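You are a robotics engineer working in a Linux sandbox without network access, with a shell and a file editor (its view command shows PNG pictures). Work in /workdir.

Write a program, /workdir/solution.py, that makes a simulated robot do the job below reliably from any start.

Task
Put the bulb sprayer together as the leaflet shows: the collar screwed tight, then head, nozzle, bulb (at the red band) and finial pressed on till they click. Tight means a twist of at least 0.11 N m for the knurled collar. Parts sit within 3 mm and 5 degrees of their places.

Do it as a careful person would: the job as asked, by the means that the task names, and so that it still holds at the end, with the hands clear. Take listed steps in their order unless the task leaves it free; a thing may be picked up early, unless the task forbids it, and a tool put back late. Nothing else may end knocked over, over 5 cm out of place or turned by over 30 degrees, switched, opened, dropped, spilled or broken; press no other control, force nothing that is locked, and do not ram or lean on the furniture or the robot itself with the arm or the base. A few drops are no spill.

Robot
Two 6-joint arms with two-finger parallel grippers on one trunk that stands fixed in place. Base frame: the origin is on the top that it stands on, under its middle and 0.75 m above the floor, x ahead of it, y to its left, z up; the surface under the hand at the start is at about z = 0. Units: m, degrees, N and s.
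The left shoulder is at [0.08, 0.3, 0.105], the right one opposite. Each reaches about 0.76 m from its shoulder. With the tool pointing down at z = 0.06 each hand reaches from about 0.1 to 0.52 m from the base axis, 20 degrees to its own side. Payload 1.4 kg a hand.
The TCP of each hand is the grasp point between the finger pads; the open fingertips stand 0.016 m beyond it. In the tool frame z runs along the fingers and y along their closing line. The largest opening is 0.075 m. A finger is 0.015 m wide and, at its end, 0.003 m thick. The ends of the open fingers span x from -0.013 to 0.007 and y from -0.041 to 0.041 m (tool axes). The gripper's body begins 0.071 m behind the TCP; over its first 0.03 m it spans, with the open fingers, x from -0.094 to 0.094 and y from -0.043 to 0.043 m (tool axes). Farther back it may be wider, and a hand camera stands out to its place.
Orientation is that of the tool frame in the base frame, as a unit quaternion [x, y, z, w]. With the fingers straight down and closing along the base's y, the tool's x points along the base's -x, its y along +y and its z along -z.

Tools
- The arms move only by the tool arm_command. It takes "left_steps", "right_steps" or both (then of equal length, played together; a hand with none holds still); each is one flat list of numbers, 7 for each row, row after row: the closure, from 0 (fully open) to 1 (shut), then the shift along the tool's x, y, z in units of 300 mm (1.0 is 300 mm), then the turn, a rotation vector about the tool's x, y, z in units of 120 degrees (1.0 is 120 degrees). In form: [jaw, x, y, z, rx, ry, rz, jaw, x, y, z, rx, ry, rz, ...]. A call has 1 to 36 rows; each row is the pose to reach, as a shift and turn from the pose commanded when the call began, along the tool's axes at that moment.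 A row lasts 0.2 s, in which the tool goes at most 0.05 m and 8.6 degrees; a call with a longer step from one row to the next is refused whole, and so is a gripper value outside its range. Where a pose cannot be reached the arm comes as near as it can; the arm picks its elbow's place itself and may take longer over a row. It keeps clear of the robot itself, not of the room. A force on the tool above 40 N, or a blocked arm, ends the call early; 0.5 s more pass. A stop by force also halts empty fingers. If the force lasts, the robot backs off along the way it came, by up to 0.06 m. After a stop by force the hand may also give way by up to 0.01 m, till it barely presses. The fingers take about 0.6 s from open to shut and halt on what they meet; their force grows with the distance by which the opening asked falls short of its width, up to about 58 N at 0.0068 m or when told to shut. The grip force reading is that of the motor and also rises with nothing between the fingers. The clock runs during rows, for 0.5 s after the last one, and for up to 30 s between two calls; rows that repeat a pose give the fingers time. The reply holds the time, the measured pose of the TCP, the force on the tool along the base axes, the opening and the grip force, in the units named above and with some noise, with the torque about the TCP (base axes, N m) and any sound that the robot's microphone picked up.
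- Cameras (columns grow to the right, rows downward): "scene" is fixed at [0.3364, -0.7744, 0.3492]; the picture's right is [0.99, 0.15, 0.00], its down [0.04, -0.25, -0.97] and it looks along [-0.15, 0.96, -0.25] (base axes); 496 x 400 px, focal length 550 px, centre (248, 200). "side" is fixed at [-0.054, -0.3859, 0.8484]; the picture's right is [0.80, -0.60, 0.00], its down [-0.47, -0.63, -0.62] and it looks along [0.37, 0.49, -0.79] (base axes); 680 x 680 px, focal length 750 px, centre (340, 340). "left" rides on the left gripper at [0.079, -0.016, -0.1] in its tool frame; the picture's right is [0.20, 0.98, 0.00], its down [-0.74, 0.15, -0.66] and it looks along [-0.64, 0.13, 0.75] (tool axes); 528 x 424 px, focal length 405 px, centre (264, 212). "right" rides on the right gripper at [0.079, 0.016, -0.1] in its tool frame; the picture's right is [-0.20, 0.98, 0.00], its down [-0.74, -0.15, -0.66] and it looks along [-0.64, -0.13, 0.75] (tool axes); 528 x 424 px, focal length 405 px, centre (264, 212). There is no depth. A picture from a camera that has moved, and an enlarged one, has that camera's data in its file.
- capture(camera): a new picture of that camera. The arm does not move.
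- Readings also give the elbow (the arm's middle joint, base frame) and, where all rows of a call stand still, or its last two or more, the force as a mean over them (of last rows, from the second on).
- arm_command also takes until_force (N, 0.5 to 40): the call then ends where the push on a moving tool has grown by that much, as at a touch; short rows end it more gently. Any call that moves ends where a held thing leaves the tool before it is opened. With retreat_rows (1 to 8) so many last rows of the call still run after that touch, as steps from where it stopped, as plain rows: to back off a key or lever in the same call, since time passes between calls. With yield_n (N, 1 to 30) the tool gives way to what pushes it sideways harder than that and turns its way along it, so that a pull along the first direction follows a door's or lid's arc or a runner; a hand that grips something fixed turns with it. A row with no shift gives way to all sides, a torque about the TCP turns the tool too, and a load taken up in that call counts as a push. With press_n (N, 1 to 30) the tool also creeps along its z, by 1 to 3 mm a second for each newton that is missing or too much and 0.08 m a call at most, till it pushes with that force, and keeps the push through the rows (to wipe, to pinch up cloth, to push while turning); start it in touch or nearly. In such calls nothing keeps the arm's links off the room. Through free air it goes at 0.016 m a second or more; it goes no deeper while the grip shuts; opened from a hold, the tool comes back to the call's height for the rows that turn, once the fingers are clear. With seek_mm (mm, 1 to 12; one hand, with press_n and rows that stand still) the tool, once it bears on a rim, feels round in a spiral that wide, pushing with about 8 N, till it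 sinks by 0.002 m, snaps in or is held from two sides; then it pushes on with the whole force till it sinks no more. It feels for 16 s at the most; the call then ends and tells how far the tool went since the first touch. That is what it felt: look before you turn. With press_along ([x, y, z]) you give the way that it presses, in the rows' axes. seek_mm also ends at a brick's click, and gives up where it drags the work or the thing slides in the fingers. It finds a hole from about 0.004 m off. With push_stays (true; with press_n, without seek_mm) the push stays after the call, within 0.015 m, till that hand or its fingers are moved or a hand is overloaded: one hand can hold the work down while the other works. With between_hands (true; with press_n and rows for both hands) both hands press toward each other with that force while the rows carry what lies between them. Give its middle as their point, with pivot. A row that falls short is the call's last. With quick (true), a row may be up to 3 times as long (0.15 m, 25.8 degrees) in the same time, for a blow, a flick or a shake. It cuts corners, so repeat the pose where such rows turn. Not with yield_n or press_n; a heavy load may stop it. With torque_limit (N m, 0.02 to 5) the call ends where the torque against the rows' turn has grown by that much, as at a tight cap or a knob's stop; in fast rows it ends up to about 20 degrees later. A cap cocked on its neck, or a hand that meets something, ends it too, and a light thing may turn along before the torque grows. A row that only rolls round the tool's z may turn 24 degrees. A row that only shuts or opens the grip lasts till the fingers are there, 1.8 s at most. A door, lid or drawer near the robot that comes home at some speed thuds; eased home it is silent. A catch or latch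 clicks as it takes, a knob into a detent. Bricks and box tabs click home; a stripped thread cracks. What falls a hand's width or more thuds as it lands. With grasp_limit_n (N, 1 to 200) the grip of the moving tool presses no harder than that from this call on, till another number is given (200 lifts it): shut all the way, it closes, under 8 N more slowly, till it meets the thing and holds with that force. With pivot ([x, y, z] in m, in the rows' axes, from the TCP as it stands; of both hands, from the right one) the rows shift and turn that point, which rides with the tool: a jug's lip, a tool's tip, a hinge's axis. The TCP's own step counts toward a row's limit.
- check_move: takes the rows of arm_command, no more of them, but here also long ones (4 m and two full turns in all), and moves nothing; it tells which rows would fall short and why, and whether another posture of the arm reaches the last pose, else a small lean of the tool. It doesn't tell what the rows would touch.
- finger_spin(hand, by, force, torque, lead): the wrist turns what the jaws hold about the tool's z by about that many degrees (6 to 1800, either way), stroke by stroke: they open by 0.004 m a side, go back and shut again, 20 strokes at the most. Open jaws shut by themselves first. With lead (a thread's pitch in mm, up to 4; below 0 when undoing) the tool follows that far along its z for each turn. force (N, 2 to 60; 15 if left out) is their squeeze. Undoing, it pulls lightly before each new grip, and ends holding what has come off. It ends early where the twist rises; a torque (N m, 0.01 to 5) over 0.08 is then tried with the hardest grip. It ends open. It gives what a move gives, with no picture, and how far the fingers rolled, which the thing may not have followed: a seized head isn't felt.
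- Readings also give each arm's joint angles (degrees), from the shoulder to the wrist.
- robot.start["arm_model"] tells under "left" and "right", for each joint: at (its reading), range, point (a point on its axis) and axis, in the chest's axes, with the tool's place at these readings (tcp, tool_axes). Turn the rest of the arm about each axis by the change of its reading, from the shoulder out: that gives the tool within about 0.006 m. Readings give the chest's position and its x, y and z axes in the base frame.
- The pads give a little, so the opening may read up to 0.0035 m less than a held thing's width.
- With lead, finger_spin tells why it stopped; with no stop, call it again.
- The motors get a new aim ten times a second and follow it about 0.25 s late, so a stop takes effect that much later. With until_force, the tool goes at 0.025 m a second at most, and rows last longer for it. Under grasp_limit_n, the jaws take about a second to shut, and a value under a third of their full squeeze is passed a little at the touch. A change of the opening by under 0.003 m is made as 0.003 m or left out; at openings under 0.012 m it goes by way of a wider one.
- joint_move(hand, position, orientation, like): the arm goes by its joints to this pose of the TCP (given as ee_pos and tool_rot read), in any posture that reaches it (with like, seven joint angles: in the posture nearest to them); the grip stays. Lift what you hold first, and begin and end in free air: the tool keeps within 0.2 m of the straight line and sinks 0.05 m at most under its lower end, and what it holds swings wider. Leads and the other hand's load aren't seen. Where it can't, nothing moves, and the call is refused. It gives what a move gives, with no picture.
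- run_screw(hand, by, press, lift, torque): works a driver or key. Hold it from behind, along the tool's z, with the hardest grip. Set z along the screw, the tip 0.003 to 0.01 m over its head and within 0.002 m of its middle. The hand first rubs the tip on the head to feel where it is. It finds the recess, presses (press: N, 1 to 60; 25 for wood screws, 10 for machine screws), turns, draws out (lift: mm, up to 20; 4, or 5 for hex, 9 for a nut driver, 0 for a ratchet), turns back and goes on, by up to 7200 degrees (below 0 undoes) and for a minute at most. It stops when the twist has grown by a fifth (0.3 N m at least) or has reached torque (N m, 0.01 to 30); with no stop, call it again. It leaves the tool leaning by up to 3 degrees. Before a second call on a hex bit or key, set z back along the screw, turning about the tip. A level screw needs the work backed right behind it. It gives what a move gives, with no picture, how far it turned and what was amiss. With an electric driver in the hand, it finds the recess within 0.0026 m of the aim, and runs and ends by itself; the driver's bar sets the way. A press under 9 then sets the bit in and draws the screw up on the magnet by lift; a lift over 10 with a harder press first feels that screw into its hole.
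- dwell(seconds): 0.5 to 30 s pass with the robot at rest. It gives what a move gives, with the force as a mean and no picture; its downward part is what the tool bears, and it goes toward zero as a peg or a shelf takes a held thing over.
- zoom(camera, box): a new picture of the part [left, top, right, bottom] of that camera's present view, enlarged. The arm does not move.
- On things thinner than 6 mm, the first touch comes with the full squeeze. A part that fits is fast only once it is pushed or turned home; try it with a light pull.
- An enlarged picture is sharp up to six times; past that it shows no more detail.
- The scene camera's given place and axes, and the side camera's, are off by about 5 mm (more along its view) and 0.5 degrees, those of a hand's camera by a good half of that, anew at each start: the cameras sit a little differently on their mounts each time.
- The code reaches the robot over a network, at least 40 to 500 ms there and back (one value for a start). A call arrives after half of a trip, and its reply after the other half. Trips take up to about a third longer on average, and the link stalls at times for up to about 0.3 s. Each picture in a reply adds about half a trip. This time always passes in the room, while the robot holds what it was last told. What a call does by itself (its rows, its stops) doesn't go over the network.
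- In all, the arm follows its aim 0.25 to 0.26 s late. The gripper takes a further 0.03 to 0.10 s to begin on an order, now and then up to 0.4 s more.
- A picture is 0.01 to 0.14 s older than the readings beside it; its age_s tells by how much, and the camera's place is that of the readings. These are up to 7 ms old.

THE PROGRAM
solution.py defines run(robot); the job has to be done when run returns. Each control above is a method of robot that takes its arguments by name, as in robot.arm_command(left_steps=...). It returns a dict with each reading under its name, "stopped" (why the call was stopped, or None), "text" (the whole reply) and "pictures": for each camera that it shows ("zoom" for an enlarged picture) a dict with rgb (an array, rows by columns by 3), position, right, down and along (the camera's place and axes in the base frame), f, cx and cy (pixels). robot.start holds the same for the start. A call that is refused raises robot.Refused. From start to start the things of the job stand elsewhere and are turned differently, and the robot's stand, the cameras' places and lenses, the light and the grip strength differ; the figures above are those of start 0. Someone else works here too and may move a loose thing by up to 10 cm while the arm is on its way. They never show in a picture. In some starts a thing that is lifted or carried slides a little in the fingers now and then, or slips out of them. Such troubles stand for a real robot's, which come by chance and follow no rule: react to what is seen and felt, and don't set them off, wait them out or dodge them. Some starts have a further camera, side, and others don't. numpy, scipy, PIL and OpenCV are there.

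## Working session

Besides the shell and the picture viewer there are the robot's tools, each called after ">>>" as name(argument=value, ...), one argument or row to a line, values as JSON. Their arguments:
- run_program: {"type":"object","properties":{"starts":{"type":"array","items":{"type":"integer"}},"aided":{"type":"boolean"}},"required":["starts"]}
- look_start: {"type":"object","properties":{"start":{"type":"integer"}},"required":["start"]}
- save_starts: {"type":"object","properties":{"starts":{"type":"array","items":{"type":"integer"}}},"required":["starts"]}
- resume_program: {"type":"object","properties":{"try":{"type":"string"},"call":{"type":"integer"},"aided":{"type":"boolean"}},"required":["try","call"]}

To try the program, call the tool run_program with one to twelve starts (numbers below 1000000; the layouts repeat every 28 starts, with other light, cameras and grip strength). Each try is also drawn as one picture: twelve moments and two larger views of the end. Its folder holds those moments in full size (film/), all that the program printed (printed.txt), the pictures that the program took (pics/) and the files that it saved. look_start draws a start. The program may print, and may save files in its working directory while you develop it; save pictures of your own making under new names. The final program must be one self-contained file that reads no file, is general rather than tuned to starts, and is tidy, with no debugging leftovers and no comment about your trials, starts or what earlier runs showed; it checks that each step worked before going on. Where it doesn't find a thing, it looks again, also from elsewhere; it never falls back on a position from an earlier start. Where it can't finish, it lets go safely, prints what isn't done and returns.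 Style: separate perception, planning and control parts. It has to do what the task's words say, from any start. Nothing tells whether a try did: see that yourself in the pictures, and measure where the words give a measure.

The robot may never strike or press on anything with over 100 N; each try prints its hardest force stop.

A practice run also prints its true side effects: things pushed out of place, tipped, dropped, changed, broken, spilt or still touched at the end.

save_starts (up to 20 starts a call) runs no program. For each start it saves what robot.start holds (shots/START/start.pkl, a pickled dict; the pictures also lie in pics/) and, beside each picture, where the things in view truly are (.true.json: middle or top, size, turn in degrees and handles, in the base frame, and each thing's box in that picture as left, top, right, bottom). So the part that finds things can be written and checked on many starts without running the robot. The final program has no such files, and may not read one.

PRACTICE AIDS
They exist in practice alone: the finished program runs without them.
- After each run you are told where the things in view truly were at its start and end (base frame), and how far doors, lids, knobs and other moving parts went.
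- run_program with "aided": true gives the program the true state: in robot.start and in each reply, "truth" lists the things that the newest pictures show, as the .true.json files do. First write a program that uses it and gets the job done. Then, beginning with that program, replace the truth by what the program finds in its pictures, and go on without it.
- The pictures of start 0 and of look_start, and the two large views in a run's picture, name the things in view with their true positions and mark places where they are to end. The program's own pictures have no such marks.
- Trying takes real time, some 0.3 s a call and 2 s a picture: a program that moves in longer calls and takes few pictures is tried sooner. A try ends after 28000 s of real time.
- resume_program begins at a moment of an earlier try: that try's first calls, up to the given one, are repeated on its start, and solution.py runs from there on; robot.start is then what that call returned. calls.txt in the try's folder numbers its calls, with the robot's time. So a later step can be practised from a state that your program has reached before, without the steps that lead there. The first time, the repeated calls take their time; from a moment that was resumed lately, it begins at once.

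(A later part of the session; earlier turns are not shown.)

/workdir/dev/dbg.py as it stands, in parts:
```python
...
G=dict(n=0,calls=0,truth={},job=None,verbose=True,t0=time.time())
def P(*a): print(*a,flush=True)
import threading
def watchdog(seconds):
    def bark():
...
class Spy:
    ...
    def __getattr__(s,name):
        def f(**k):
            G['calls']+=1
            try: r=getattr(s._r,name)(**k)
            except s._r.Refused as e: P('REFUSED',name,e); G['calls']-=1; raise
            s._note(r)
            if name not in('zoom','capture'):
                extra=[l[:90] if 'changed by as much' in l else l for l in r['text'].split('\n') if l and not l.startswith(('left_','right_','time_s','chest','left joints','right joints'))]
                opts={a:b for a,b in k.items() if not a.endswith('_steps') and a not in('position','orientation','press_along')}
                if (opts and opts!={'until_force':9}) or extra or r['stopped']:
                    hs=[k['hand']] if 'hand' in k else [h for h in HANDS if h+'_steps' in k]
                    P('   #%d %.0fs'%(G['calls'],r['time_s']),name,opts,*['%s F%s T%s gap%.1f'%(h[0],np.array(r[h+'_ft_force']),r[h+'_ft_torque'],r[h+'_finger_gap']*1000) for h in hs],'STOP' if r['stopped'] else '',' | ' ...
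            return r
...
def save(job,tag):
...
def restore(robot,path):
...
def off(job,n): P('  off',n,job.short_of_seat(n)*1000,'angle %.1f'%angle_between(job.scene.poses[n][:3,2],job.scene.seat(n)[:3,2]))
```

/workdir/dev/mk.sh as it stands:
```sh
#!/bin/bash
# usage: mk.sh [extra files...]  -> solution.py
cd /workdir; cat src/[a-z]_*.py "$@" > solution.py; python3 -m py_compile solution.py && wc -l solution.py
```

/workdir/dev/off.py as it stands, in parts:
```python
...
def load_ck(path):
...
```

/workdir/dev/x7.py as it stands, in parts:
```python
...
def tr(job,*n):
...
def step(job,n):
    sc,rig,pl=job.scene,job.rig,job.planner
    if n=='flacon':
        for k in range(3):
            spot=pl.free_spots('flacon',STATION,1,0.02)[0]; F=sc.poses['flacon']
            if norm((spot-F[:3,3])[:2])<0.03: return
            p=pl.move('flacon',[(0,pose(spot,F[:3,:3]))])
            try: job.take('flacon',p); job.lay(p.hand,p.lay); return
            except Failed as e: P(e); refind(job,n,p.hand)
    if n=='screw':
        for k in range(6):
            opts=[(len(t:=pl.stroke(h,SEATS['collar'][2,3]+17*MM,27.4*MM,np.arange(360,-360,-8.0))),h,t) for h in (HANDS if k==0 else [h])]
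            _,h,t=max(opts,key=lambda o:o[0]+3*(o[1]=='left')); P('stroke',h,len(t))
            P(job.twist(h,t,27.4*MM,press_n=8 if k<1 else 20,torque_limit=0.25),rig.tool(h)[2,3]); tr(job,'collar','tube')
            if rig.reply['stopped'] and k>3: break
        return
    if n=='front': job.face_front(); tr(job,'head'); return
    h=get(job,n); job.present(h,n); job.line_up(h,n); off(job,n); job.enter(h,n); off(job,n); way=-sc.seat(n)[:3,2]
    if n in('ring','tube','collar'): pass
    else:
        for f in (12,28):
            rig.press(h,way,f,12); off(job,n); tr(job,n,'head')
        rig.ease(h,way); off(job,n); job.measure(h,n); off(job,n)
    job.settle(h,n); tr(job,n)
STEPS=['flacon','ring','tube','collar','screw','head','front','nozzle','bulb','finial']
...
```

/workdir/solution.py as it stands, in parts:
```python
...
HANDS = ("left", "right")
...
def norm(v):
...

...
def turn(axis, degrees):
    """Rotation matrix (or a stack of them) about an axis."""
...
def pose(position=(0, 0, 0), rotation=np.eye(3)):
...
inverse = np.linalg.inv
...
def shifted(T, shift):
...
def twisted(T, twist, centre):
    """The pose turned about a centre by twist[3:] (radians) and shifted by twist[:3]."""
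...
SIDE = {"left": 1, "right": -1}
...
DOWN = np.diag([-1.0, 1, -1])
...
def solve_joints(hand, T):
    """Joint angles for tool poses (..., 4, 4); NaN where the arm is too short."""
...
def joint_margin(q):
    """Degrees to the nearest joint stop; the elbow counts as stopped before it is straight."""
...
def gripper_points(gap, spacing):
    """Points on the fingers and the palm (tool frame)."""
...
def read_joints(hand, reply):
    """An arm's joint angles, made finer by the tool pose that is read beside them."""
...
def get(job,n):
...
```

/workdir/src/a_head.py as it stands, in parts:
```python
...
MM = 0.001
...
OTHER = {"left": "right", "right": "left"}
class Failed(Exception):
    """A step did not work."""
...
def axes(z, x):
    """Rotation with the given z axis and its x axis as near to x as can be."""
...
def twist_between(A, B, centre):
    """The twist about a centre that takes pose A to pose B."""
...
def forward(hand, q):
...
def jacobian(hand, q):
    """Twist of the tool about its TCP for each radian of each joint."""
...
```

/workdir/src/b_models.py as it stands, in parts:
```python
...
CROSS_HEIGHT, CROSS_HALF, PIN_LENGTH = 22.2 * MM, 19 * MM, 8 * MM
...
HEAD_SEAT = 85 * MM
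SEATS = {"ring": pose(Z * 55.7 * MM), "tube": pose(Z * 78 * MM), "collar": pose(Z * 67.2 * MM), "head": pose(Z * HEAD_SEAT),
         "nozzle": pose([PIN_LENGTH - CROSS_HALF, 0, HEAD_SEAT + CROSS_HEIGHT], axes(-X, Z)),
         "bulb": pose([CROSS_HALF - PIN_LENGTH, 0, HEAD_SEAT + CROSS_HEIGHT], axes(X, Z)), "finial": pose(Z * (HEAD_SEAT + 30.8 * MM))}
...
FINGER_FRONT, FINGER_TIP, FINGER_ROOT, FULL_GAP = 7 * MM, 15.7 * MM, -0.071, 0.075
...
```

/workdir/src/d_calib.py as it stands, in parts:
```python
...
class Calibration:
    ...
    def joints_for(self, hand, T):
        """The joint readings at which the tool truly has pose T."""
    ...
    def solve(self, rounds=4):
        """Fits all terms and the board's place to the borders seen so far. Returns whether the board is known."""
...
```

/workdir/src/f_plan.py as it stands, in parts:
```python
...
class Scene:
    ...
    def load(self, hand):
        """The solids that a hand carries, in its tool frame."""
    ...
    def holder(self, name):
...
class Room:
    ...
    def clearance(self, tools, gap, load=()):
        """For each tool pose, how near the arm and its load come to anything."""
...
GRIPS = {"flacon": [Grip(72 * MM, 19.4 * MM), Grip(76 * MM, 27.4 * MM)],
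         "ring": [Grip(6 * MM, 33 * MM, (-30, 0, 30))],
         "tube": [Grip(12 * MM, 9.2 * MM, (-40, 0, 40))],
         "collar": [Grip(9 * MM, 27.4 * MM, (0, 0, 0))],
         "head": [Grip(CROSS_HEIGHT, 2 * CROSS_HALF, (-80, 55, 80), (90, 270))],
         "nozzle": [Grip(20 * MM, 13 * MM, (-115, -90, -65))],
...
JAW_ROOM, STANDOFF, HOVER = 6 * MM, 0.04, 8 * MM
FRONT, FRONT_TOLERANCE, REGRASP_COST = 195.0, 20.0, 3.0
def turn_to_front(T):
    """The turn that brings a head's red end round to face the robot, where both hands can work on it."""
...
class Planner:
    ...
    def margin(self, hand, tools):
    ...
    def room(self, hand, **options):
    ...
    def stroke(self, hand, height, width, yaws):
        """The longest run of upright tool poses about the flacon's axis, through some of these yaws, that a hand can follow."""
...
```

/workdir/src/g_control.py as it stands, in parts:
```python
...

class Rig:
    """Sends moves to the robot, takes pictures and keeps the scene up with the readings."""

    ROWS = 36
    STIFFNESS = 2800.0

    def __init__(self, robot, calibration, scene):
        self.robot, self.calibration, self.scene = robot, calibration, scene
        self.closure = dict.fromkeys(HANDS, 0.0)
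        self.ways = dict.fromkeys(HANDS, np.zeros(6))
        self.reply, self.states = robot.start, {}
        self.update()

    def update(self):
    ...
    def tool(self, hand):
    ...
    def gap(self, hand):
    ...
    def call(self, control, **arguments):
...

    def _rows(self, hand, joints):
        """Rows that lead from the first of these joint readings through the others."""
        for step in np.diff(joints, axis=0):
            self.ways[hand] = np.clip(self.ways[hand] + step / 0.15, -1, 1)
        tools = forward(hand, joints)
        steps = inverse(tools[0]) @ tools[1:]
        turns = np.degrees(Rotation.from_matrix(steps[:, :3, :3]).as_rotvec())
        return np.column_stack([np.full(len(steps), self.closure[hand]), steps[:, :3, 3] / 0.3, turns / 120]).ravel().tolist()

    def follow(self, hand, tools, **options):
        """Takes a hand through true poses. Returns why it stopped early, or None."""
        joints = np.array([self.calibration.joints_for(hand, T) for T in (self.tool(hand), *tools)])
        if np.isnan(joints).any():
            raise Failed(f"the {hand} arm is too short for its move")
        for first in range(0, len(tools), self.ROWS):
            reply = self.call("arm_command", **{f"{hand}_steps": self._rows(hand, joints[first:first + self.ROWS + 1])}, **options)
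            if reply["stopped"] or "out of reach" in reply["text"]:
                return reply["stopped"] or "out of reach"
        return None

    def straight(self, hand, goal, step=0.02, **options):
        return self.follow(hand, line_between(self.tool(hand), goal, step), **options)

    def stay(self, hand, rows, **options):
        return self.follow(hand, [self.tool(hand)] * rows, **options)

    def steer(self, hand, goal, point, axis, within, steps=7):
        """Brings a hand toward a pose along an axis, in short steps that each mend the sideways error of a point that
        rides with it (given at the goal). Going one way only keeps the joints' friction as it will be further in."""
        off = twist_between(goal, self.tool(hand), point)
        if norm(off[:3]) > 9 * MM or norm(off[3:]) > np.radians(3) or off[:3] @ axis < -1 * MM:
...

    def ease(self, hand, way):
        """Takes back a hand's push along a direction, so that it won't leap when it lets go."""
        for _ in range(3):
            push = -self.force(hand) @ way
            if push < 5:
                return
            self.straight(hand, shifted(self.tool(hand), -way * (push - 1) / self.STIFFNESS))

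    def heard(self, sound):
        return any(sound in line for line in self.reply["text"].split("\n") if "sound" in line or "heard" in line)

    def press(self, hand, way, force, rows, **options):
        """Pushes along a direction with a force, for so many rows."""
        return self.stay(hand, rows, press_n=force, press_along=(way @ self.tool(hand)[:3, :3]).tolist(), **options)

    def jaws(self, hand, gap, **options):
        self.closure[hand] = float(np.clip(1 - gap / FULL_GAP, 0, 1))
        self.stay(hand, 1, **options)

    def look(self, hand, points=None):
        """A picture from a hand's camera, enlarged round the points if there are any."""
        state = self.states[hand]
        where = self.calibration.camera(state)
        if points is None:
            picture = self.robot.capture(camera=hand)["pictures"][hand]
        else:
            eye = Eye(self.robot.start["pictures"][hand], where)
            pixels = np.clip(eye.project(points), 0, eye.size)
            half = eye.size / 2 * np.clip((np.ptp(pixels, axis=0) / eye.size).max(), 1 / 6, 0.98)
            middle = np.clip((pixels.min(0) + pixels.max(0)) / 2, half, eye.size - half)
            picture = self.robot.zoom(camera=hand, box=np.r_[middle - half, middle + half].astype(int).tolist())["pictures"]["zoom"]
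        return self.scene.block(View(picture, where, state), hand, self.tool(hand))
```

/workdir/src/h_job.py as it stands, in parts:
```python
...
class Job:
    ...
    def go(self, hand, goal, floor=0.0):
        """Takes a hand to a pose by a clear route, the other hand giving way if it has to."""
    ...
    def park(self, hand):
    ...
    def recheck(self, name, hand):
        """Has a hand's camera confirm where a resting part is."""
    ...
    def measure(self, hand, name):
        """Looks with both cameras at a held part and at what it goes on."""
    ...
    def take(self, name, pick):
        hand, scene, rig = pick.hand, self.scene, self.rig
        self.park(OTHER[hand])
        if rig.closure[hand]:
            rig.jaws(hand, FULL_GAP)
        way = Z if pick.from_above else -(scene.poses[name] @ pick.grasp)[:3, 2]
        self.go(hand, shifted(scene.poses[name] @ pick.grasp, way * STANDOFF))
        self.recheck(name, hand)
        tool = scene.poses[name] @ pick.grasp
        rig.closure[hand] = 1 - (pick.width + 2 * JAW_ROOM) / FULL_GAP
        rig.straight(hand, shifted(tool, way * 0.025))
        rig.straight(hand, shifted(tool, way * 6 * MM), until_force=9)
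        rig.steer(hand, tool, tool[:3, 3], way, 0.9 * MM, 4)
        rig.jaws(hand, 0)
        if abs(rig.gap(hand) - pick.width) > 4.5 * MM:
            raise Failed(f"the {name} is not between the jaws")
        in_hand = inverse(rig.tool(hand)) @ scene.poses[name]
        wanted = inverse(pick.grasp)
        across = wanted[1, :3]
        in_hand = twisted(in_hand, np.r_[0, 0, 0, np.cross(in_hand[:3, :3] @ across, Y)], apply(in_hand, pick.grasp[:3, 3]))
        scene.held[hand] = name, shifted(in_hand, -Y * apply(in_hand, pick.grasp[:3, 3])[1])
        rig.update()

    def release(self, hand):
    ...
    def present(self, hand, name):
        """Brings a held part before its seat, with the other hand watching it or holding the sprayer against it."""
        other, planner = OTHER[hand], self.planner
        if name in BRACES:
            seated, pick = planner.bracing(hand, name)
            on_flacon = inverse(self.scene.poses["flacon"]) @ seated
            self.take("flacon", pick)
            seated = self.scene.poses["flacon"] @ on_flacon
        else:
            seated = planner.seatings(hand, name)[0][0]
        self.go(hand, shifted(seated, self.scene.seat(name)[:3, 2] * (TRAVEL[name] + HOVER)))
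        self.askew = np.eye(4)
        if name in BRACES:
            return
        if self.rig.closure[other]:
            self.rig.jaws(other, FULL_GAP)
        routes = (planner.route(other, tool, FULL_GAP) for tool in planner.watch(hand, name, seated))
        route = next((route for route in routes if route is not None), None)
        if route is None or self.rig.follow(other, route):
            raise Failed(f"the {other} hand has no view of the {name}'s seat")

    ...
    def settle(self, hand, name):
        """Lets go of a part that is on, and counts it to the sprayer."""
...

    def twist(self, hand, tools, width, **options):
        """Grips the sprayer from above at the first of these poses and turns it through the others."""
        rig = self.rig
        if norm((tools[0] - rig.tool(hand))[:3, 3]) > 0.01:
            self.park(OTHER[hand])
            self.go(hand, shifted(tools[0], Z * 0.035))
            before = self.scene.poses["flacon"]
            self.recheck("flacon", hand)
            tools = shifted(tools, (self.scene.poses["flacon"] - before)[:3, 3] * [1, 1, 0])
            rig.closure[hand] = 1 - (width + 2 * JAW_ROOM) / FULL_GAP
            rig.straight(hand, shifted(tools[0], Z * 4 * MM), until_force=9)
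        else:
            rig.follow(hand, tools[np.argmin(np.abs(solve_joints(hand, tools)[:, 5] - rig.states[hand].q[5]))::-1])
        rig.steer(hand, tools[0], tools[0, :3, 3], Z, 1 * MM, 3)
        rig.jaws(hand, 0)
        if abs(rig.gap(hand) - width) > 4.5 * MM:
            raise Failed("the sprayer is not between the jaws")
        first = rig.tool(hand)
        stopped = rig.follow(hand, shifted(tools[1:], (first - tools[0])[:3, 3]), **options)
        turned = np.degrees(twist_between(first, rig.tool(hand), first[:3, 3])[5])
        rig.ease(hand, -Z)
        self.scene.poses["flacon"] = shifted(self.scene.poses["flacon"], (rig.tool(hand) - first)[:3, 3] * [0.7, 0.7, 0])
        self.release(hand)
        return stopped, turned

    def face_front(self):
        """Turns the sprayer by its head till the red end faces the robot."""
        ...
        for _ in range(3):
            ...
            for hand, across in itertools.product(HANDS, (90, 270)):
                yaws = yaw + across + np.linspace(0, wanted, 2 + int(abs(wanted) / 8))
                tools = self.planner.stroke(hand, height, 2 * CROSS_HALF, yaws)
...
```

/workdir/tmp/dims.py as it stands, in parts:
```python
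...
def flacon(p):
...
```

```bash
cd /workdir && python3 - <<'E'
s=open('dev/dbg.py').read()
s=s.replace("def P(*a): print(*a,flush=True)","def P(*a):\n    with open('log.txt','a') as f: print(*a,file=f)")
s=s.replace("('left_','right_','time_s','chest','left joints','right joints')","('left_','right_','time_s','chest','left joints','right joints','stops so far')")
open('dev/dbg.py','w').write(s)
E
cat > dev/x8.py <<'E'
def poses(h,rng,n):
    R=turn(Z,rng.uniform(0,360,400))@turn(Y,rng.uniform(0,55,400))@turn(Z,rng.uniform(0,360,400))@DOWN
    T=pose(np.array([0.31,0.41*SIDE[h],0.0])-R[:,:,2]*0.0157,R)
    T=T[(joint_margin(solve_joints(h,T))>15)&(joint_margin(solve_joints(h,shifted(T,Z*0.06)))>5)]
    pts=np.vstack([gripper_points(0.0,0.02)[gripper_points(0.0,0.02)[:,2]<-0.02],[[0.11,0,-0.1]]])
    low=(pts@T[:,:3,:3].transpose(0,2,1)+T[:,None,:3,3])[...,2].min(1)
    return T[low>0.025][:n]
def run(robot):
    watchdog(120); rng=np.random.default_rng(1); log=[]; t0=time.time()
    def read(r,h): return pose(r[h+'_ee_pos'],Rotation.from_quat(r[h+'_tool_rot']).as_matrix())
    def row(A,B): S=inverse(A)@B; return [1.0,*(S[:3,3]/0.3),*(np.degrees(Rotation.from_matrix(S[:3,:3]).as_rotvec())/120)]
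    for h in HANDS:
      for T in poses(h,rng,3):
        if time.time()-t0>60: break
        U=shifted(T,Z*0.05)
        try: r=robot.joint_move(hand=h,position=U[:3,3].tolist(),orientation=Rotation.from_matrix(U[:3,:3]).as_quat().tolist())
        except robot.Refused as e: P(e); continue
        r=robot.arm_command(**{h+'_steps':row(U,U)+row(U,U)})
        r=robot.arm_command(**{h+'_steps':sum([row(U,shifted(U,-Z*d)) for d in (0.03,0.06,0.09)],[])},until_force=6)
        if not r['stopped']: continue
        C=read(r,h); run_=[]
        for k in range(10):
            N=twisted(C,np.r_[0,0,-(0.003 if k<6 else -0.004),rng.normal(size=3)*0.02],C[:3,3])
            r=robot.arm_command(**{h+'_steps':row(C,N)*3}); C=N
            if r['stopped']: P(r['stopped']); break
            run_.append((solve_joints(h,C),read_joints(h,r),r.get(h+'_mean force',r[h+'_ft_force']),r[h+'_ft_torque']))
            if norm(run_[-1][2])>25: break
        log.append((h,run_)); r=robot.arm_command(**{h+'_steps':row(C,shifted(C,Z*0.04))+row(C,shifted(C,Z*0.08))})
    pickle.dump(log,open('stiff.pkl','wb'))
E
dev/mk.sh dev/dbg.py dev/x8.py; timeout 60 python3 -c "
exec(open('solution.py').read()); rng=np.random.default_rng(1)
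for h in HANDS: print(poses(h,rng,3)[:,:3,2])"
```

```text
1828 solution.py
[[-0.3  0.1 -1. ]
 [-0.1  0.3 -1. ]
 [ 0.4  0.1 -0.9]]
[[ 0.  -0.  -1. ]
 [ 0.3  0.1 -0.9]
 [-0.1  0.  -1. ]]
```

>>> run_program(
  starts=[9,12],
  aided=true,
)

```text
start 9: the program ran to its end; ended at 69 s after 47 calls; force stops 0; side effects: none; picture: runs/025_start9/film.png
truly, at the start (base frame, m): cut glass flacon middle [0.258, -0.027, 0.048], turned -38.0 degrees; fluted neck ring middle [0.313, 0.264, 0.014], turned -101.0 degrees; dip tube middle [0.308, 0.22, 0.052], turned -90.0 degrees; knurled collar middle [0.34, 0.147, 0.017], turned -18.0 degrees; spray head middle [0.2, -0.138, 0.017], turned -112.0 degrees; spray nozzle middle [0.218, -0.211, 0.023], turned 167.0 degrees; netted bulb middle [0.328, -0.184, 0.029], turned 92.0 degrees; enamel finial middle [0.261, 0.182, 0.017], turned -80.0 degrees; sprayer leaflet middle [0.533, 0.013, 0.133], turned -87.0 degrees; sprayer kit board middle [0.263, 0.0, 0.036], turned -90.0 degrees
truly, at the end (base frame, m): cut glass flacon middle [0.258, -0.027, 0.048], turned -38.0 degrees; fluted neck ring middle [0.313, 0.264, 0.014], turned -101.0 degrees; dip tube middle [0.308, 0.22, 0.052], turned -90.0 degrees; knurled collar middle [0.34, 0.147, 0.017], turned -18.0 degrees; spray head middle [0.2, -0.138, 0.017], turned -112.0 degrees; spray nozzle middle [0.218, -0.211, 0.023], turned 167.0 degrees; netted bulb middle [0.328, -0.184, 0.029], turned 92.0 degrees; enamel finial middle [0.261, 0.182, 0.017], turned -80.0 degrees; sprayer kit board middle [0.263, 0.0, 0.036], turned -90.0 degrees

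start 12: the program ran to its end; ended at 72 s after 42 calls; force stops 0; side effects: none; picture: runs/025_start12/film.png
truly, at the start (base frame, m): cut glass flacon middle [0.209, 0.093, 0.048], turned 51.0 degrees; fluted neck ring middle [0.217, -0.102, 0.014], turned 107.0 degrees; dip tube middle [0.31, 0.227, 0.052], turned -90.0 degrees; knurled collar middle [0.321, 0.137, 0.017], turned -90.0 degrees; spray head middle [0.158, -0.11, 0.017], turned 128.0 degrees; spray nozzle middle [0.223, -0.204, 0.023], turned 167.0 degrees; netted bulb middle [0.333, -0.176, 0.029], turned 92.0 degrees; enamel finial middle [0.262, 0.166, 0.017], turned 162.0 degrees; sprayer leaflet middle [0.509, 0.038, 0.133], turned -88.0 degrees; sprayer kit board middle [0.267, 0.007, 0.036], turned -90.0 degrees
truly, at the end (base frame, m): cut glass flacon middle [0.209, 0.093, 0.048], turned 51.0 degrees; fluted neck ring middle [0.217, -0.102, 0.014], turned 107.0 degrees; dip tube middle [0.31, 0.227, 0.052], turned -90.0 degrees; knurled collar middle [0.321, 0.137, 0.017], turned -90.0 degrees; spray head middle [0.158, -0.11, 0.017], turned 128.0 degrees; spray nozzle middle [0.223, -0.204, 0.023], turned 167.0 degrees; netted bulb middle [0.333, -0.176, 0.029], turned 92.0 degrees; enamel finial middle [0.262, 0.166, 0.017], turned 162.0 degrees; sprayer kit board middle [0.267, 0.007, 0.036], turned -90.0 degrees; sprayer leaflet middle [0.509, 0.038, 0.133], turned -88.0 degrees
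```

```bash
cd /workdir; cat runs/025*/log.txt; cat > tmp/k1.py <<'E'
exec(open('dev/off.py').read())
for f in sorted(glob.glob('runs/025*/stiff.pkl')):
    A=[];B=[]
    for h,run in pickle.load(open(f,'rb')):
        if len(run)<3: continue
        a=np.array([np.radians(c-q) for c,q,F,T in run]); b=np.array([-jacobian(h,q)[0].T@np.r_[F,T] for c,q,F,T in run])
        print(h,len(run),[round(r[2][2]) for r in run],'offset',(b-a*[80,80,80,10,10,10]).mean(0).round(2))
        A+=list(a-a.mean(0)); B+=list(b-b.mean(0))
    A,B=np.array(A),np.array(B)
    for j in range(6): K=(A[:,j]@B[:,j])/(A[:,j]@A[:,j]); print(j,'K %.1f'%K,'corr',np.corrcoef(A[:,j],B[:,j])[0,1].round(3),'sd',np.degrees(A[:,j].std()).round(2),'res',(B[:,j]-K*A[:,j]).std().round(3))
E
timeout 60 python3 tmp/k1.py
```

```text
left 5 [6, 11, 17, 21, 27] offset [-1.04  3.21  2.56 -0.46 -0.09  0.02]
left 4 [7, 12, 21, 25] offset [-1.88  3.    3.   -0.06  0.02 -0.02]
left 4 [10, 19, 23, 31] offset [-0.07  3.7   2.22 -0.36  0.12 -0.02]
right 4 [7, 17, 21, 26] offset [-1.17  3.54  2.73 -0.31 -0.09 -0.12]
right 5 [5, 12, 17, 21, 25] offset [ 1.28  3.97  3.19  0.26 -0.01  0.06]
0 K 131.0 corr 0.494 sd 0.14 res 0.578
1 K 303.3 corr 0.908 sd 0.32 res 0.776
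2 K 375.7 corr 0.912 sd 0.24 res 0.711
3 K 6.3 corr 0.15 sd 0.67 res 0.49
4 K 0.4 corr 0.02 sd 0.28 res 0.098
5 K 11.0 corr 0.581 sd 0.28 res 0.076
left 4 [8, 15, 21, 25] offset [-1.33  3.56  3.25 -0.47 -0.11 -0.14]
left 4 [7, 12, 18, 26] offset [-1.67  3.36  1.83  0.02 -0.18  0.02]
left 4 [10, 20, 22, 32] offset [-0.02  3.65  2.49 -0.52  0.08  0.03]
right 4 [6, 12, 19, 25] offset [ 0.59  3.07  2.2  -0.24  0.   -0.06]
right 3 [9, 19, 25] offset [ 0.08  4.04  3.03  0.5  -0.09  0.1 ]
right 4 [9, 15, 22, 27] offset [-1.02  4.11  2.88  0.13 -0.2   0.01]
0 K 160.2 corr 0.792 sd 0.18 res 0.391
1 K 481.3 corr 0.889 sd 0.18 res 0.792
2 K 319.3 corr 0.889 sd 0.25 res 0.72
3 K 6.5 corr 0.234 sd 0.66 res 0.308
4 K 3.7 corr 0.184 sd 0.32 res 0.109
5 K 9.3 corr 0.655 sd 0.33 res 0.062
cat: 'runs/025*/log.txt': No such file or directory
```

```bash
cd /workdir; cat > tmp/k2.py <<'E'
exec(open('dev/off.py').read())
np.set_printoptions(precision=2,suppress=True,linewidth=200)
for f in sorted(glob.glob('runs/025*/stiff.pkl'))[:1]:
    for h,run in pickle.load(open(f,'rb')):
        print(h,forward(h,run[0][1])[:3,2],run[0][1].round())
        for c,q,F,T in run:
            d=twist_between(forward(h,q),forward(h,c),forward(h,q)[:3,3])
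            print(' dq',c-q,'tau',-jacobian(h,q)[0].T@np.r_[F,T],'F',np.round(F),'T',T,'dx',np.round(d[:3]*1000,1))
E
timeout 60 python3 tmp/k2.py
```

```text
left [-0.27  0.11 -0.95] [ -9.  22. 109.  64.  99. -68.]
 dq [-0.24  0.31  0.06 -0.29 -0.27 -0.29] tau [ 0.06  1.12 -0.19 -1.06 -0.1  -0.16] F [-3. -1.  6.] T [-0.11, -0.06, 0.0] dx [-0.   0.5 -2.2]
 dq [-0.4   0.51  0.25 -0.84 -0.61 -0.16] tau [-1.08  2.77  1.51 -0.95 -0.14 -0.07] F [ 0. -4. 11.] T [0.0, -0.02, -0.11] dx [ 0.4  0.3 -4.7]
 dq [-0.3   0.84  0.5  -1.42 -0.37 -0.09] tau [-2.22  4.78  4.52 -0.02 -0.26  0.12] F [ 6. -6. 17.] T [-0.03, 0.02, -0.11] dx [ 0.6  0.5 -7.1]
 dq [-0.71  1.02  0.5  -1.58 -1.27 -1.27] tau [-2.28  5.54  4.33 -0.67 -0.15 -0.19] F [ 4. -7. 21.] T [0.03, -0.1, 0.02] dx [ 1.1  0.4 -9.2]
 dq [-0.53  1.04  0.91 -2.6  -0.83 -0.85] tau [-2.71  7.04  5.75 -0.78 -0.4  -0.05] F [ 6. -8. 27.] T [-0.16, -0.05, -0.04] dx [  2.3   0.8 -11. ]
left [-0.14  0.27 -0.95] [ -4.  11. 124.  52. 106. -89.]
 dq [-0.14  0.13  0.25 -0.48 -0.41  0.07] tau [-1.62  2.07  2.86  0.76  0.    0.11] F [ 5. -5.  7.] T [0.06, 0.02, 0.04] dx [-0.3 -0.5 -2.2]
 dq [-0.38  0.65  0.08 -0.57 -0.94  0.06] tau [-1.5   2.69  1.4  -0.9  -0.13 -0.13] F [-2. -6. 12.] T [0.03, -0.01, -0.06] dx [-0.1 -0.7 -4.7]
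 dq [-0.35  0.91  0.38 -1.27 -0.85 -0.25] tau [-2.87  5.09  4.66 -0.11 -0.23 -0.02] F [  3. -10.  21.] T [-0.13, 0.07, 0.05] dx [ 0.5 -0.6 -7. ]
 dq [-0.56  1.02  0.37 -1.73 -1.33 -0.51] tau [-3.53  5.94  4.59 -0.72 -0.16 -0.16] F [  1. -14.  25.] T [-0.05, -0.06, 0.0] dx [ 1.8 -0.8 -8.4]
left [ 0.35  0.1  -0.93] [-24.  -6. 135.  29.  87. -12.]
 dq [ 0.17  0.05  0.61 -0.92 -0.06 -0.28] tau [-0.27  1.86  0.48 -1.08  0.12 -0.12] F [-5. -4. 10.] T [0.05, 0.06, 0.05] dx [ 0.4 -0.7 -2.4]
 dq [-0.34  0.54  0.73 -1.29 -0.87 -0.48] tau [-0.15  4.04  2.87 -0.73 -0.01 -0.07] F [-5. -3. 19.] T [0.1, 0.13, 0.04] dx [ 0.4 -0.5 -4.7]
 dq [ 0.04  0.72  0.75 -1.58 -0.4  -0.54] tau [ 0.02  5.09  4.19 -0.37  0.   -0.11] F [-5. -2. 23.] T [0.06, 0.08, 0.08] dx [ 1.2 -0.5 -5.4]
 dq [-0.04  0.84  1.11 -2.53 -0.42 -0.13] tau [-0.14  6.81  5.8  -0.38  0.07 -0.05] F [-5. -3. 31.] T [0.13, 0.17, 0.0] dx [ 2.5  0.2 -6.9]
right [-0.21 -0.03 -0.98] [-12.  14. 116.  61.  94. -99.]
 dq [-0.05  0.45 -0.03 -0.17 -0.19  0.4 ] tau [-0.37  1.37  0.26 -0.94  0.02 -0.1 ] F [-2.  2.  7.] T [0.08, 0.03, 0.05] dx [-0.2  0.3 -2.1]
 dq [ 0.16  0.52  0.67 -1.15  0.23  0.66] tau [-1.22  4.53  4.39  0.13 -0.11  0.13] F [ 4.  3. 17.] T [0.39, -0.05, 0.03] dx [-0.5  0.1 -4.8]
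 dq [-0.11  0.84  0.65 -1.5  -0.28  0.28] tau [-1.65  5.3   4.22 -0.62  0.03 -0.15] F [ 2.  6. 21.] T [0.24, -0.06, -0.08] dx [ 0.4  0.2 -7. ]
 dq [ 0.    0.82  1.   -2.42  0.04  0.41] tau [-1.45  6.61  5.25 -0.72 -0.31 -0.04] F [ 2.  5. 26.] T [0.46, -0.2, 0.04] dx [ 1.9 -0.5 -8.3]
right [-0.21  0.21 -0.96] [-32.  29.  99.  69.  86.  34.]
 dq [ 0.06 -0.11  0.62 -0.95  0.23 -0.24] tau [ 0.88  1.95  2.69  0.83 -0.04 -0.07] F [ 4. -5.  5.] T [0.03, -0.07, -0.05] dx [-0.1 -0.5 -2.7]
 dq [-0.17  0.34  0.63 -1.27 -0.22 -0.73] tau [ 0.83  3.84  3.89  0.35  0.14 -0.12] F [ 5. -5. 12.] T [-0.11, -0.05, -0.07] dx [ 0.2 -0.9 -5. ]
 dq [ 0.03  0.62  0.73 -1.65  0.09 -0.86] tau [ 1.36  5.05  4.76  0.16  0.09 -0.1 ] F [ 4. -7. 17.] T [-0.08, -0.12, -0.13] dx [ 0.4 -1.  -7.1]
 dq [ 0.05  0.91  0.81 -2.04  0.29 -0.25] tau [ 1.61  5.8   4.19 -0.91 -0.08  0.12] F [ 0. -6. 21.] T [-0.1, -0.25, -0.1] dx [ 1.  -1.5 -9.4]
 dq [ 0.1   1.03  1.04 -2.69  0.39 -0.48] tau [ 1.81  7.09  5.75 -0.63 -0.01  0.04] F [ 3. -8. 25.] T [-0.06, -0.23, -0.14] dx [  1.6  -2.1 -11.5]
```

```bash
cd /workdir && python3 - <<'E'
s=open('src/g_control.py').read()
a=s.index('    def _rows('); b=s.index('    def straight(')
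s=s[:a]+'''    def _rows(self, hand, joints):
        """Rows that lead from the first of these commanded joint angles through the others."""
        for step in np.diff(joints, axis=0):
            self.ways[hand] = np.clip(self.ways[hand] + step / 0.15, -1, 1)
        tools = forward(hand, joints)
        steps = inverse(tools[0]) @ tools[1:]
        turns = np.degrees(Rotation.from_matrix(steps[:, :3, :3]).as_rotvec())
        return np.column_stack([np.full(len(steps), self.closure[hand]), steps[:, :3, 3] / 0.3, turns / 120]).ravel().tolist()

    def send(self, joints, **options):
        """Plays joint angles for one hand or both. Returns why they stopped early, or None."""
        reply = self.call("arm_command", **{f"{hand}_steps": self._rows(hand, q) for hand, q in joints.items()}, **options)
        return reply["stopped"] or ("out of reach" if "out of reach" in reply["text"] else None)

    def _joints(self, hand, tools):
        joints = np.array([self.calibration.joints_for(hand, T) for T in (self.tool(hand), *tools)])
        if np.isnan(joints).any():
            raise Failed(f"the {hand} arm is too short for its move")
        return joints

    def follow(self, hand, tools, **options):
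        """Takes a hand through true poses."""
        joints = self._joints(hand, tools)
        for first in range(0, len(tools), self.ROWS):
            stopped = self.send({hand: joints[first:first + self.ROWS + 1]}, **options)
            if stopped:
                return stopped
        return None

'''+s[b:]
a=s.index('    def ease('); b=s.index('    def jaws(')
s=s[:a]+'''    def heard(self, sound):
        return any(sound in line for line in self.reply["text"].split("\\n") if line.startswith("heard"))

    def _unload(self, commands):
        self.send({hand: np.linspace(command, self.states[hand].q, 5) for hand, command in commands.items()})

    def push(self, hand, way, point, most, brace=None):
        """Pushes ever harder along a line, up to a force or till a click is heard; a second hand may brace against it.
        The joints are soft, so each is commanded ahead by what it will yield, and what it still yields is mended."""
        ways = {hand: way, **({brace: -way} if brace else {})}
        first = {h: self.tool(h) for h in ways}
        commands = {h: self.states[h].q for h in ways}
        force, idle, clicked = 0.0, self.force(hand) @ way, False
        for _ in range(14):
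            more, goals = np.clip(most - force, 1, 3.5), {}
            for h, along in ways.items():
                off = twist_between(first[h], self.tool(h), point)
                off[:3] -= way * (off[:3] @ way) * (h == hand)
                lever = self.tool(h)[:3, 3] - point
                mend = np.linalg.solve(jacobian(h, self.states[h].q)[0], np.r_[off[:3] + np.cross(off[3:], lever), off[3:]])
                goals[h] = commands[h] + yielding(h, self.states[h].q, along * more, -lever) - np.clip(0.7 * np.degrees(mend), -3, 3)
            stopped = self.send({h: np.linspace(commands[h], goals[h], 3)[[0, 1, 2, 2, 2]] for h in ways})
            if stopped and stopped != "out of reach":
                raise Failed(f"the push was cut short: {stopped}")
            commands, clicked, force = goals, self.heard("click"), 0.5 * idle - self.force(hand) @ way
            offs = [twist_between(first[h], self.tool(h), point) for h in ways]
            strayed = any(norm(np.cross(off[:3], way)) > 6 * MM or norm(off[:3]) > 0.015 or norm(off[3:]) > np.radians(6) for off in offs)
            self.trace(force, offs, commands)
            if clicked or force > most - 1 or strayed or stopped:
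                break
        self._unload(commands)
        return clicked

    def trace(self, *a):
        pass

    def screw(self, hand, tools, force, torque):
        """Turns a hand through poses while it bears down with a force. Returns whether the torque stopped it."""
        joints = self._joints(hand, shifted(tools, -Z * self.PLAY))
        joints[1:] += [yielding(hand, q, -Z * force, 0 * Z) for q in joints[1:]]
        stopped = self.send({hand: np.linspace(joints[0], joints[1], 4)})
        stopped = stopped or self.send({hand: joints[1:]}, torque_limit=torque)
        if not self.reply["stopped"]:
            self._unload({hand: self.states[hand].q + joints[-1] - self._joints(hand, tools[-1:])[-1]})
        if stopped and "torque" not in stopped:
            raise Failed(f"the turn was cut short: {stopped}")
        return bool(stopped)

'''+s[b:]
s=s.replace("    STIFFNESS = 2800.0\n","    PLAY = 2.5 * MM\n")
s=s.replace('''class Rig:''','''JOINT_STIFFNESS = np.array([150, 370, 350, 20, 15, 11.0])


def yielding(hand, q, force, lever):
    """Degrees by which each joint gives way when the hand exerts a force at a lever from its TCP."""
    return np.degrees(jacobian(hand, q)[0].T @ np.r_[force, np.cross(lever, force)] / JOINT_STIFFNESS)


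class Rig:''')
open('src/g_control.py','w').write(s)

s=open('src/h_job.py').read()
a=s.index('    def twist(self')
s=s[:a]+'''    def grip_from_above(self, hand, tools, width):
        """Grips the sprayer at the first of some upright poses about its axis. Returns them as the hand now stands."""
        rig = self.rig
        self.park(OTHER[hand])
        if norm((tools[0] - rig.tool(hand))[:3, 3]) > 0.01 or abs(rig.gap(hand) - width - 2 * JAW_ROOM) > 5 * MM:
            self.open(hand)
            self.go(hand, shifted(tools[0], Z * 0.03))
            before = self.scene.poses["flacon"].copy()
            self.recheck("flacon", hand)
            tools = shifted(tools, (self.scene.poses["flacon"] - before)[:3, 3] * [1, 1, 0])
            rig.closure[hand] = 1 - (width + 2 * JAW_ROOM) / FULL_GAP
            rig.straight(hand, shifted(tools[0], Z * 4 * MM), until_force=9)
        else:
            rig.follow(hand, tools[np.argmin(np.abs(solve_joints(hand, tools)[:, 5] - rig.states[hand].q[5]))::-1])
        rig.steer(hand, tools[0], tools[0, :3, 3], Z, 1 * MM, 3)
        rig.jaws(hand, 0)
        if abs(rig.gap(hand) - width) > 4.5 * MM:
            raise Failed("the sprayer is not between the jaws")
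        return shifted(tools, (rig.tool(hand) - tools[0])[:3, 3] * [0.5, 0.5, 1])

    def open(self, hand):
        if self.rig.closure[hand]:
            self.rig.closure[hand] = 0.0 if self.planner.room(hand).clearance(self.rig.tool(hand), FULL_GAP)[0] > 8 * MM else self.rig.closure[hand]

    def tighten(self):
        """Screws the collar down stroke by stroke, bearing on it so that the mat holds the flacon."""
        height, width, turned = SEATS["collar"][2, 3] + 17 * MM, GRIPS["collar"][0].width, 0.0
        yaws = np.arange(360, -360, -7.5)
        hand = max(HANDS, key=lambda h: len(self.planner.stroke(h, height, width, yaws)) - 50 * norm((self.rig.tool(h) - self.scene.poses["flacon"])[:3, 3]))
        for _ in range(8):
            tools = self.grip_from_above(hand, self.planner.stroke(hand, height, width, yaws)[:34], width)
            roll = self.rig.states[hand].q[5]
            tight = self.rig.screw(hand, tools, 24, 0.2)
            turned += abs(self.rig.states[hand].q[5] - roll)
            self.release(hand)
            self.note(turned, tight)
            if tight and turned > 500:
                return
        raise Failed("the collar did not come tight")

    def note(self, *a):
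        pass

    def face_front(self):
        """Turns the sprayer by its head till the red end faces the robot."""
        height = HEAD_SEAT + CROSS_HEIGHT + 10 * MM
        for _ in range(3):
            F = self.scene.poses["flacon"]
            wanted, yaw = turn_to_front(F), FRONT - turn_to_front(F)
            if abs(wanted) < FRONT_TOLERANCE:
                return
            options = []
            for hand, across in itertools.product(HANDS, (90, 270)):
                tools = self.planner.stroke(hand, height, 2 * CROSS_HALF, yaw + across - 90 + np.linspace(0, wanted, 2 + int(abs(wanted) / 8)) + 90)
                if len(tools) > 1 and abs(tools[0, :3, 1] @ F[:3, 0]) > 0.9999:
                    options.append((len(tools), hand, tools))
            if not options:
                raise Failed("no hand can turn the sprayer")
            _, hand, tools = max(options, key=lambda option: option[0])
            self.park(hand) if norm((tools[0] - self.rig.tool(hand))[:3, 3]) < 0.02 else None
            self.rig.follow(hand, self.grip_from_above(hand, tools, 2 * CROSS_HALF))
            self.scene.poses["flacon"][:3, :3] = axes(Z, self.rig.tool(hand)[:3, 1] * np.sign(tools[0, :3, 1] @ F[:3, 0]))
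            self.release(hand)
'''
s=s.replace("yaw + across - 90 + np.linspace(0, wanted, 2 + int(abs(wanted) / 8)) + 90","yaw + across + np.linspace(0, wanted, 2 + int(abs(wanted) / 8))")
s=s.replace('''        if rig.closure[hand]:
            rig.jaws(hand, FULL_GAP)
        way =''','''        self.open(hand)
        way =''')
s=s.replace('''        if self.rig.closure[other]:
            self.rig.jaws(other, FULL_GAP)
''','''        self.open(other)
''')
s=s.replace('''        if self.rig.closure[hand]:
            self.rig.closure[hand] = 0.0 if self.planner.room(hand).clearance(self.rig.tool(hand), FULL_GAP)[0] > 8 * MM else self.rig.closure[hand]
''','''        """Opens a hand all the way, first taking it where there is room for that."""
        if self.rig.closure[hand]:
            if self.planner.room(hand).clearance(self.rig.tool(hand), FULL_GAP)[0] < 4 * MM:
                self.park(hand)
            self.rig.jaws(hand, FULL_GAP)
''')
open('src/h_job.py','w').write(s)

s=open('dev/x7.py').read()
a=s.index("    if n=='screw':"); b=s.index("    if n=='front'")
s=s[:a]+"    if n=='screw': job.tighten(); return\n"+s[b:]
a=s.index("        for f in (12,28)"); b=s.index("    job.settle(h,n)")
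s=s[:a]+'''        job.measure(h,n); off(job,n); tr(job,n,'head')
        P('CLICK',rig.push(h,way,sc.poses[n][:3,3],30,sc.holder('flacon'))); off(job,n); tr(job,n,'head'); job.measure(h,n); off(job,n)
'''+s[b:]
s=s.replace("STEPS=[","""def _trace(self,force,offs,commands):
    P('    push %.1f'%force,*['%s %s lead %s F%s'%(o[:3]*1000,np.degrees(o[3:]),c-self.states[h].q,self.force(h)) for o,(h,c) in zip(offs,commands.items())])
Rig.trace=_trace
Job.note=lambda job,*a:(P('note',*a),tr(job,'collar'))
STEPS=[""")
a=s.index("def run(robot)")
open('dev/x7.py','w').write(s[:a])
open('dev/full.py','w').write(s[a:])
open('dev/res.py','w').write('''def run(robot):
    watchdog(400)
    robot=Spy(robot); job=restore(robot,'/workdir/runs/024_start0/ck_collar.pkl'); job.views=[]
    for n in STEPS[4:]:
        try: step(job,n)
        except Exception: P(traceback.format_exc()[-600:]); return
        save(job,n)
    for h in HANDS: job.park(h)
''')
E
cat > tmp/f1.py <<'E'
exec(open('dev/off.py').read())
sc,pl=load_ck('runs/024_start21/ck_head.pkl')
F=sc.poses['flacon']; print(F, turn_to_front(F)); yaw=FRONT-turn_to_front(F); wanted=turn_to_front(F)
for hand, across in itertools.product(HANDS, (90, 270)):
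    t=pl.stroke(hand,HEAD_SEAT+CROSS_HEIGHT+0.01,2*CROSS_HALF,yaw+across+np.linspace(0,wanted,2+int(abs(wanted)/8)))
    if len(t): g=shifted(t[0],Z*0.03); print(hand,len(t),t[0,:3,1]@F[:3,0],pl.margin(hand,g),solve_joints(hand,g).round(),pl.room(hand).clearance(g,FULL_GAP))
E
timeout 60 python3 tmp/f1.py
```

```text
[[ 0.8701  0.4929  0.      0.229 ]
 [-0.4929  0.8701  0.      0.0157]
 [ 0.     -0.      1.      0.009 ]
 [ 0.      0.      0.      1.    ]] -135.47182978281137
left 11 -0.9999999999999999 2.3802805163874297 [ 52.   9.  88.  83.  90. 113.] [0.012]
left 8 0.9999999999999997 -0.1936871128505544 [ 65.  19.  75.  86.  90. -54.] [-0.0109]
right 15 -0.9999999999999999 -0.029120815370930586 [62. 32. 57. 92. 90.  1.] [-0.0108]
right 10 0.4422660034809017 6.70422387257716 [  69.   16.   79.   85.   90. -108.] [0.0271]
```

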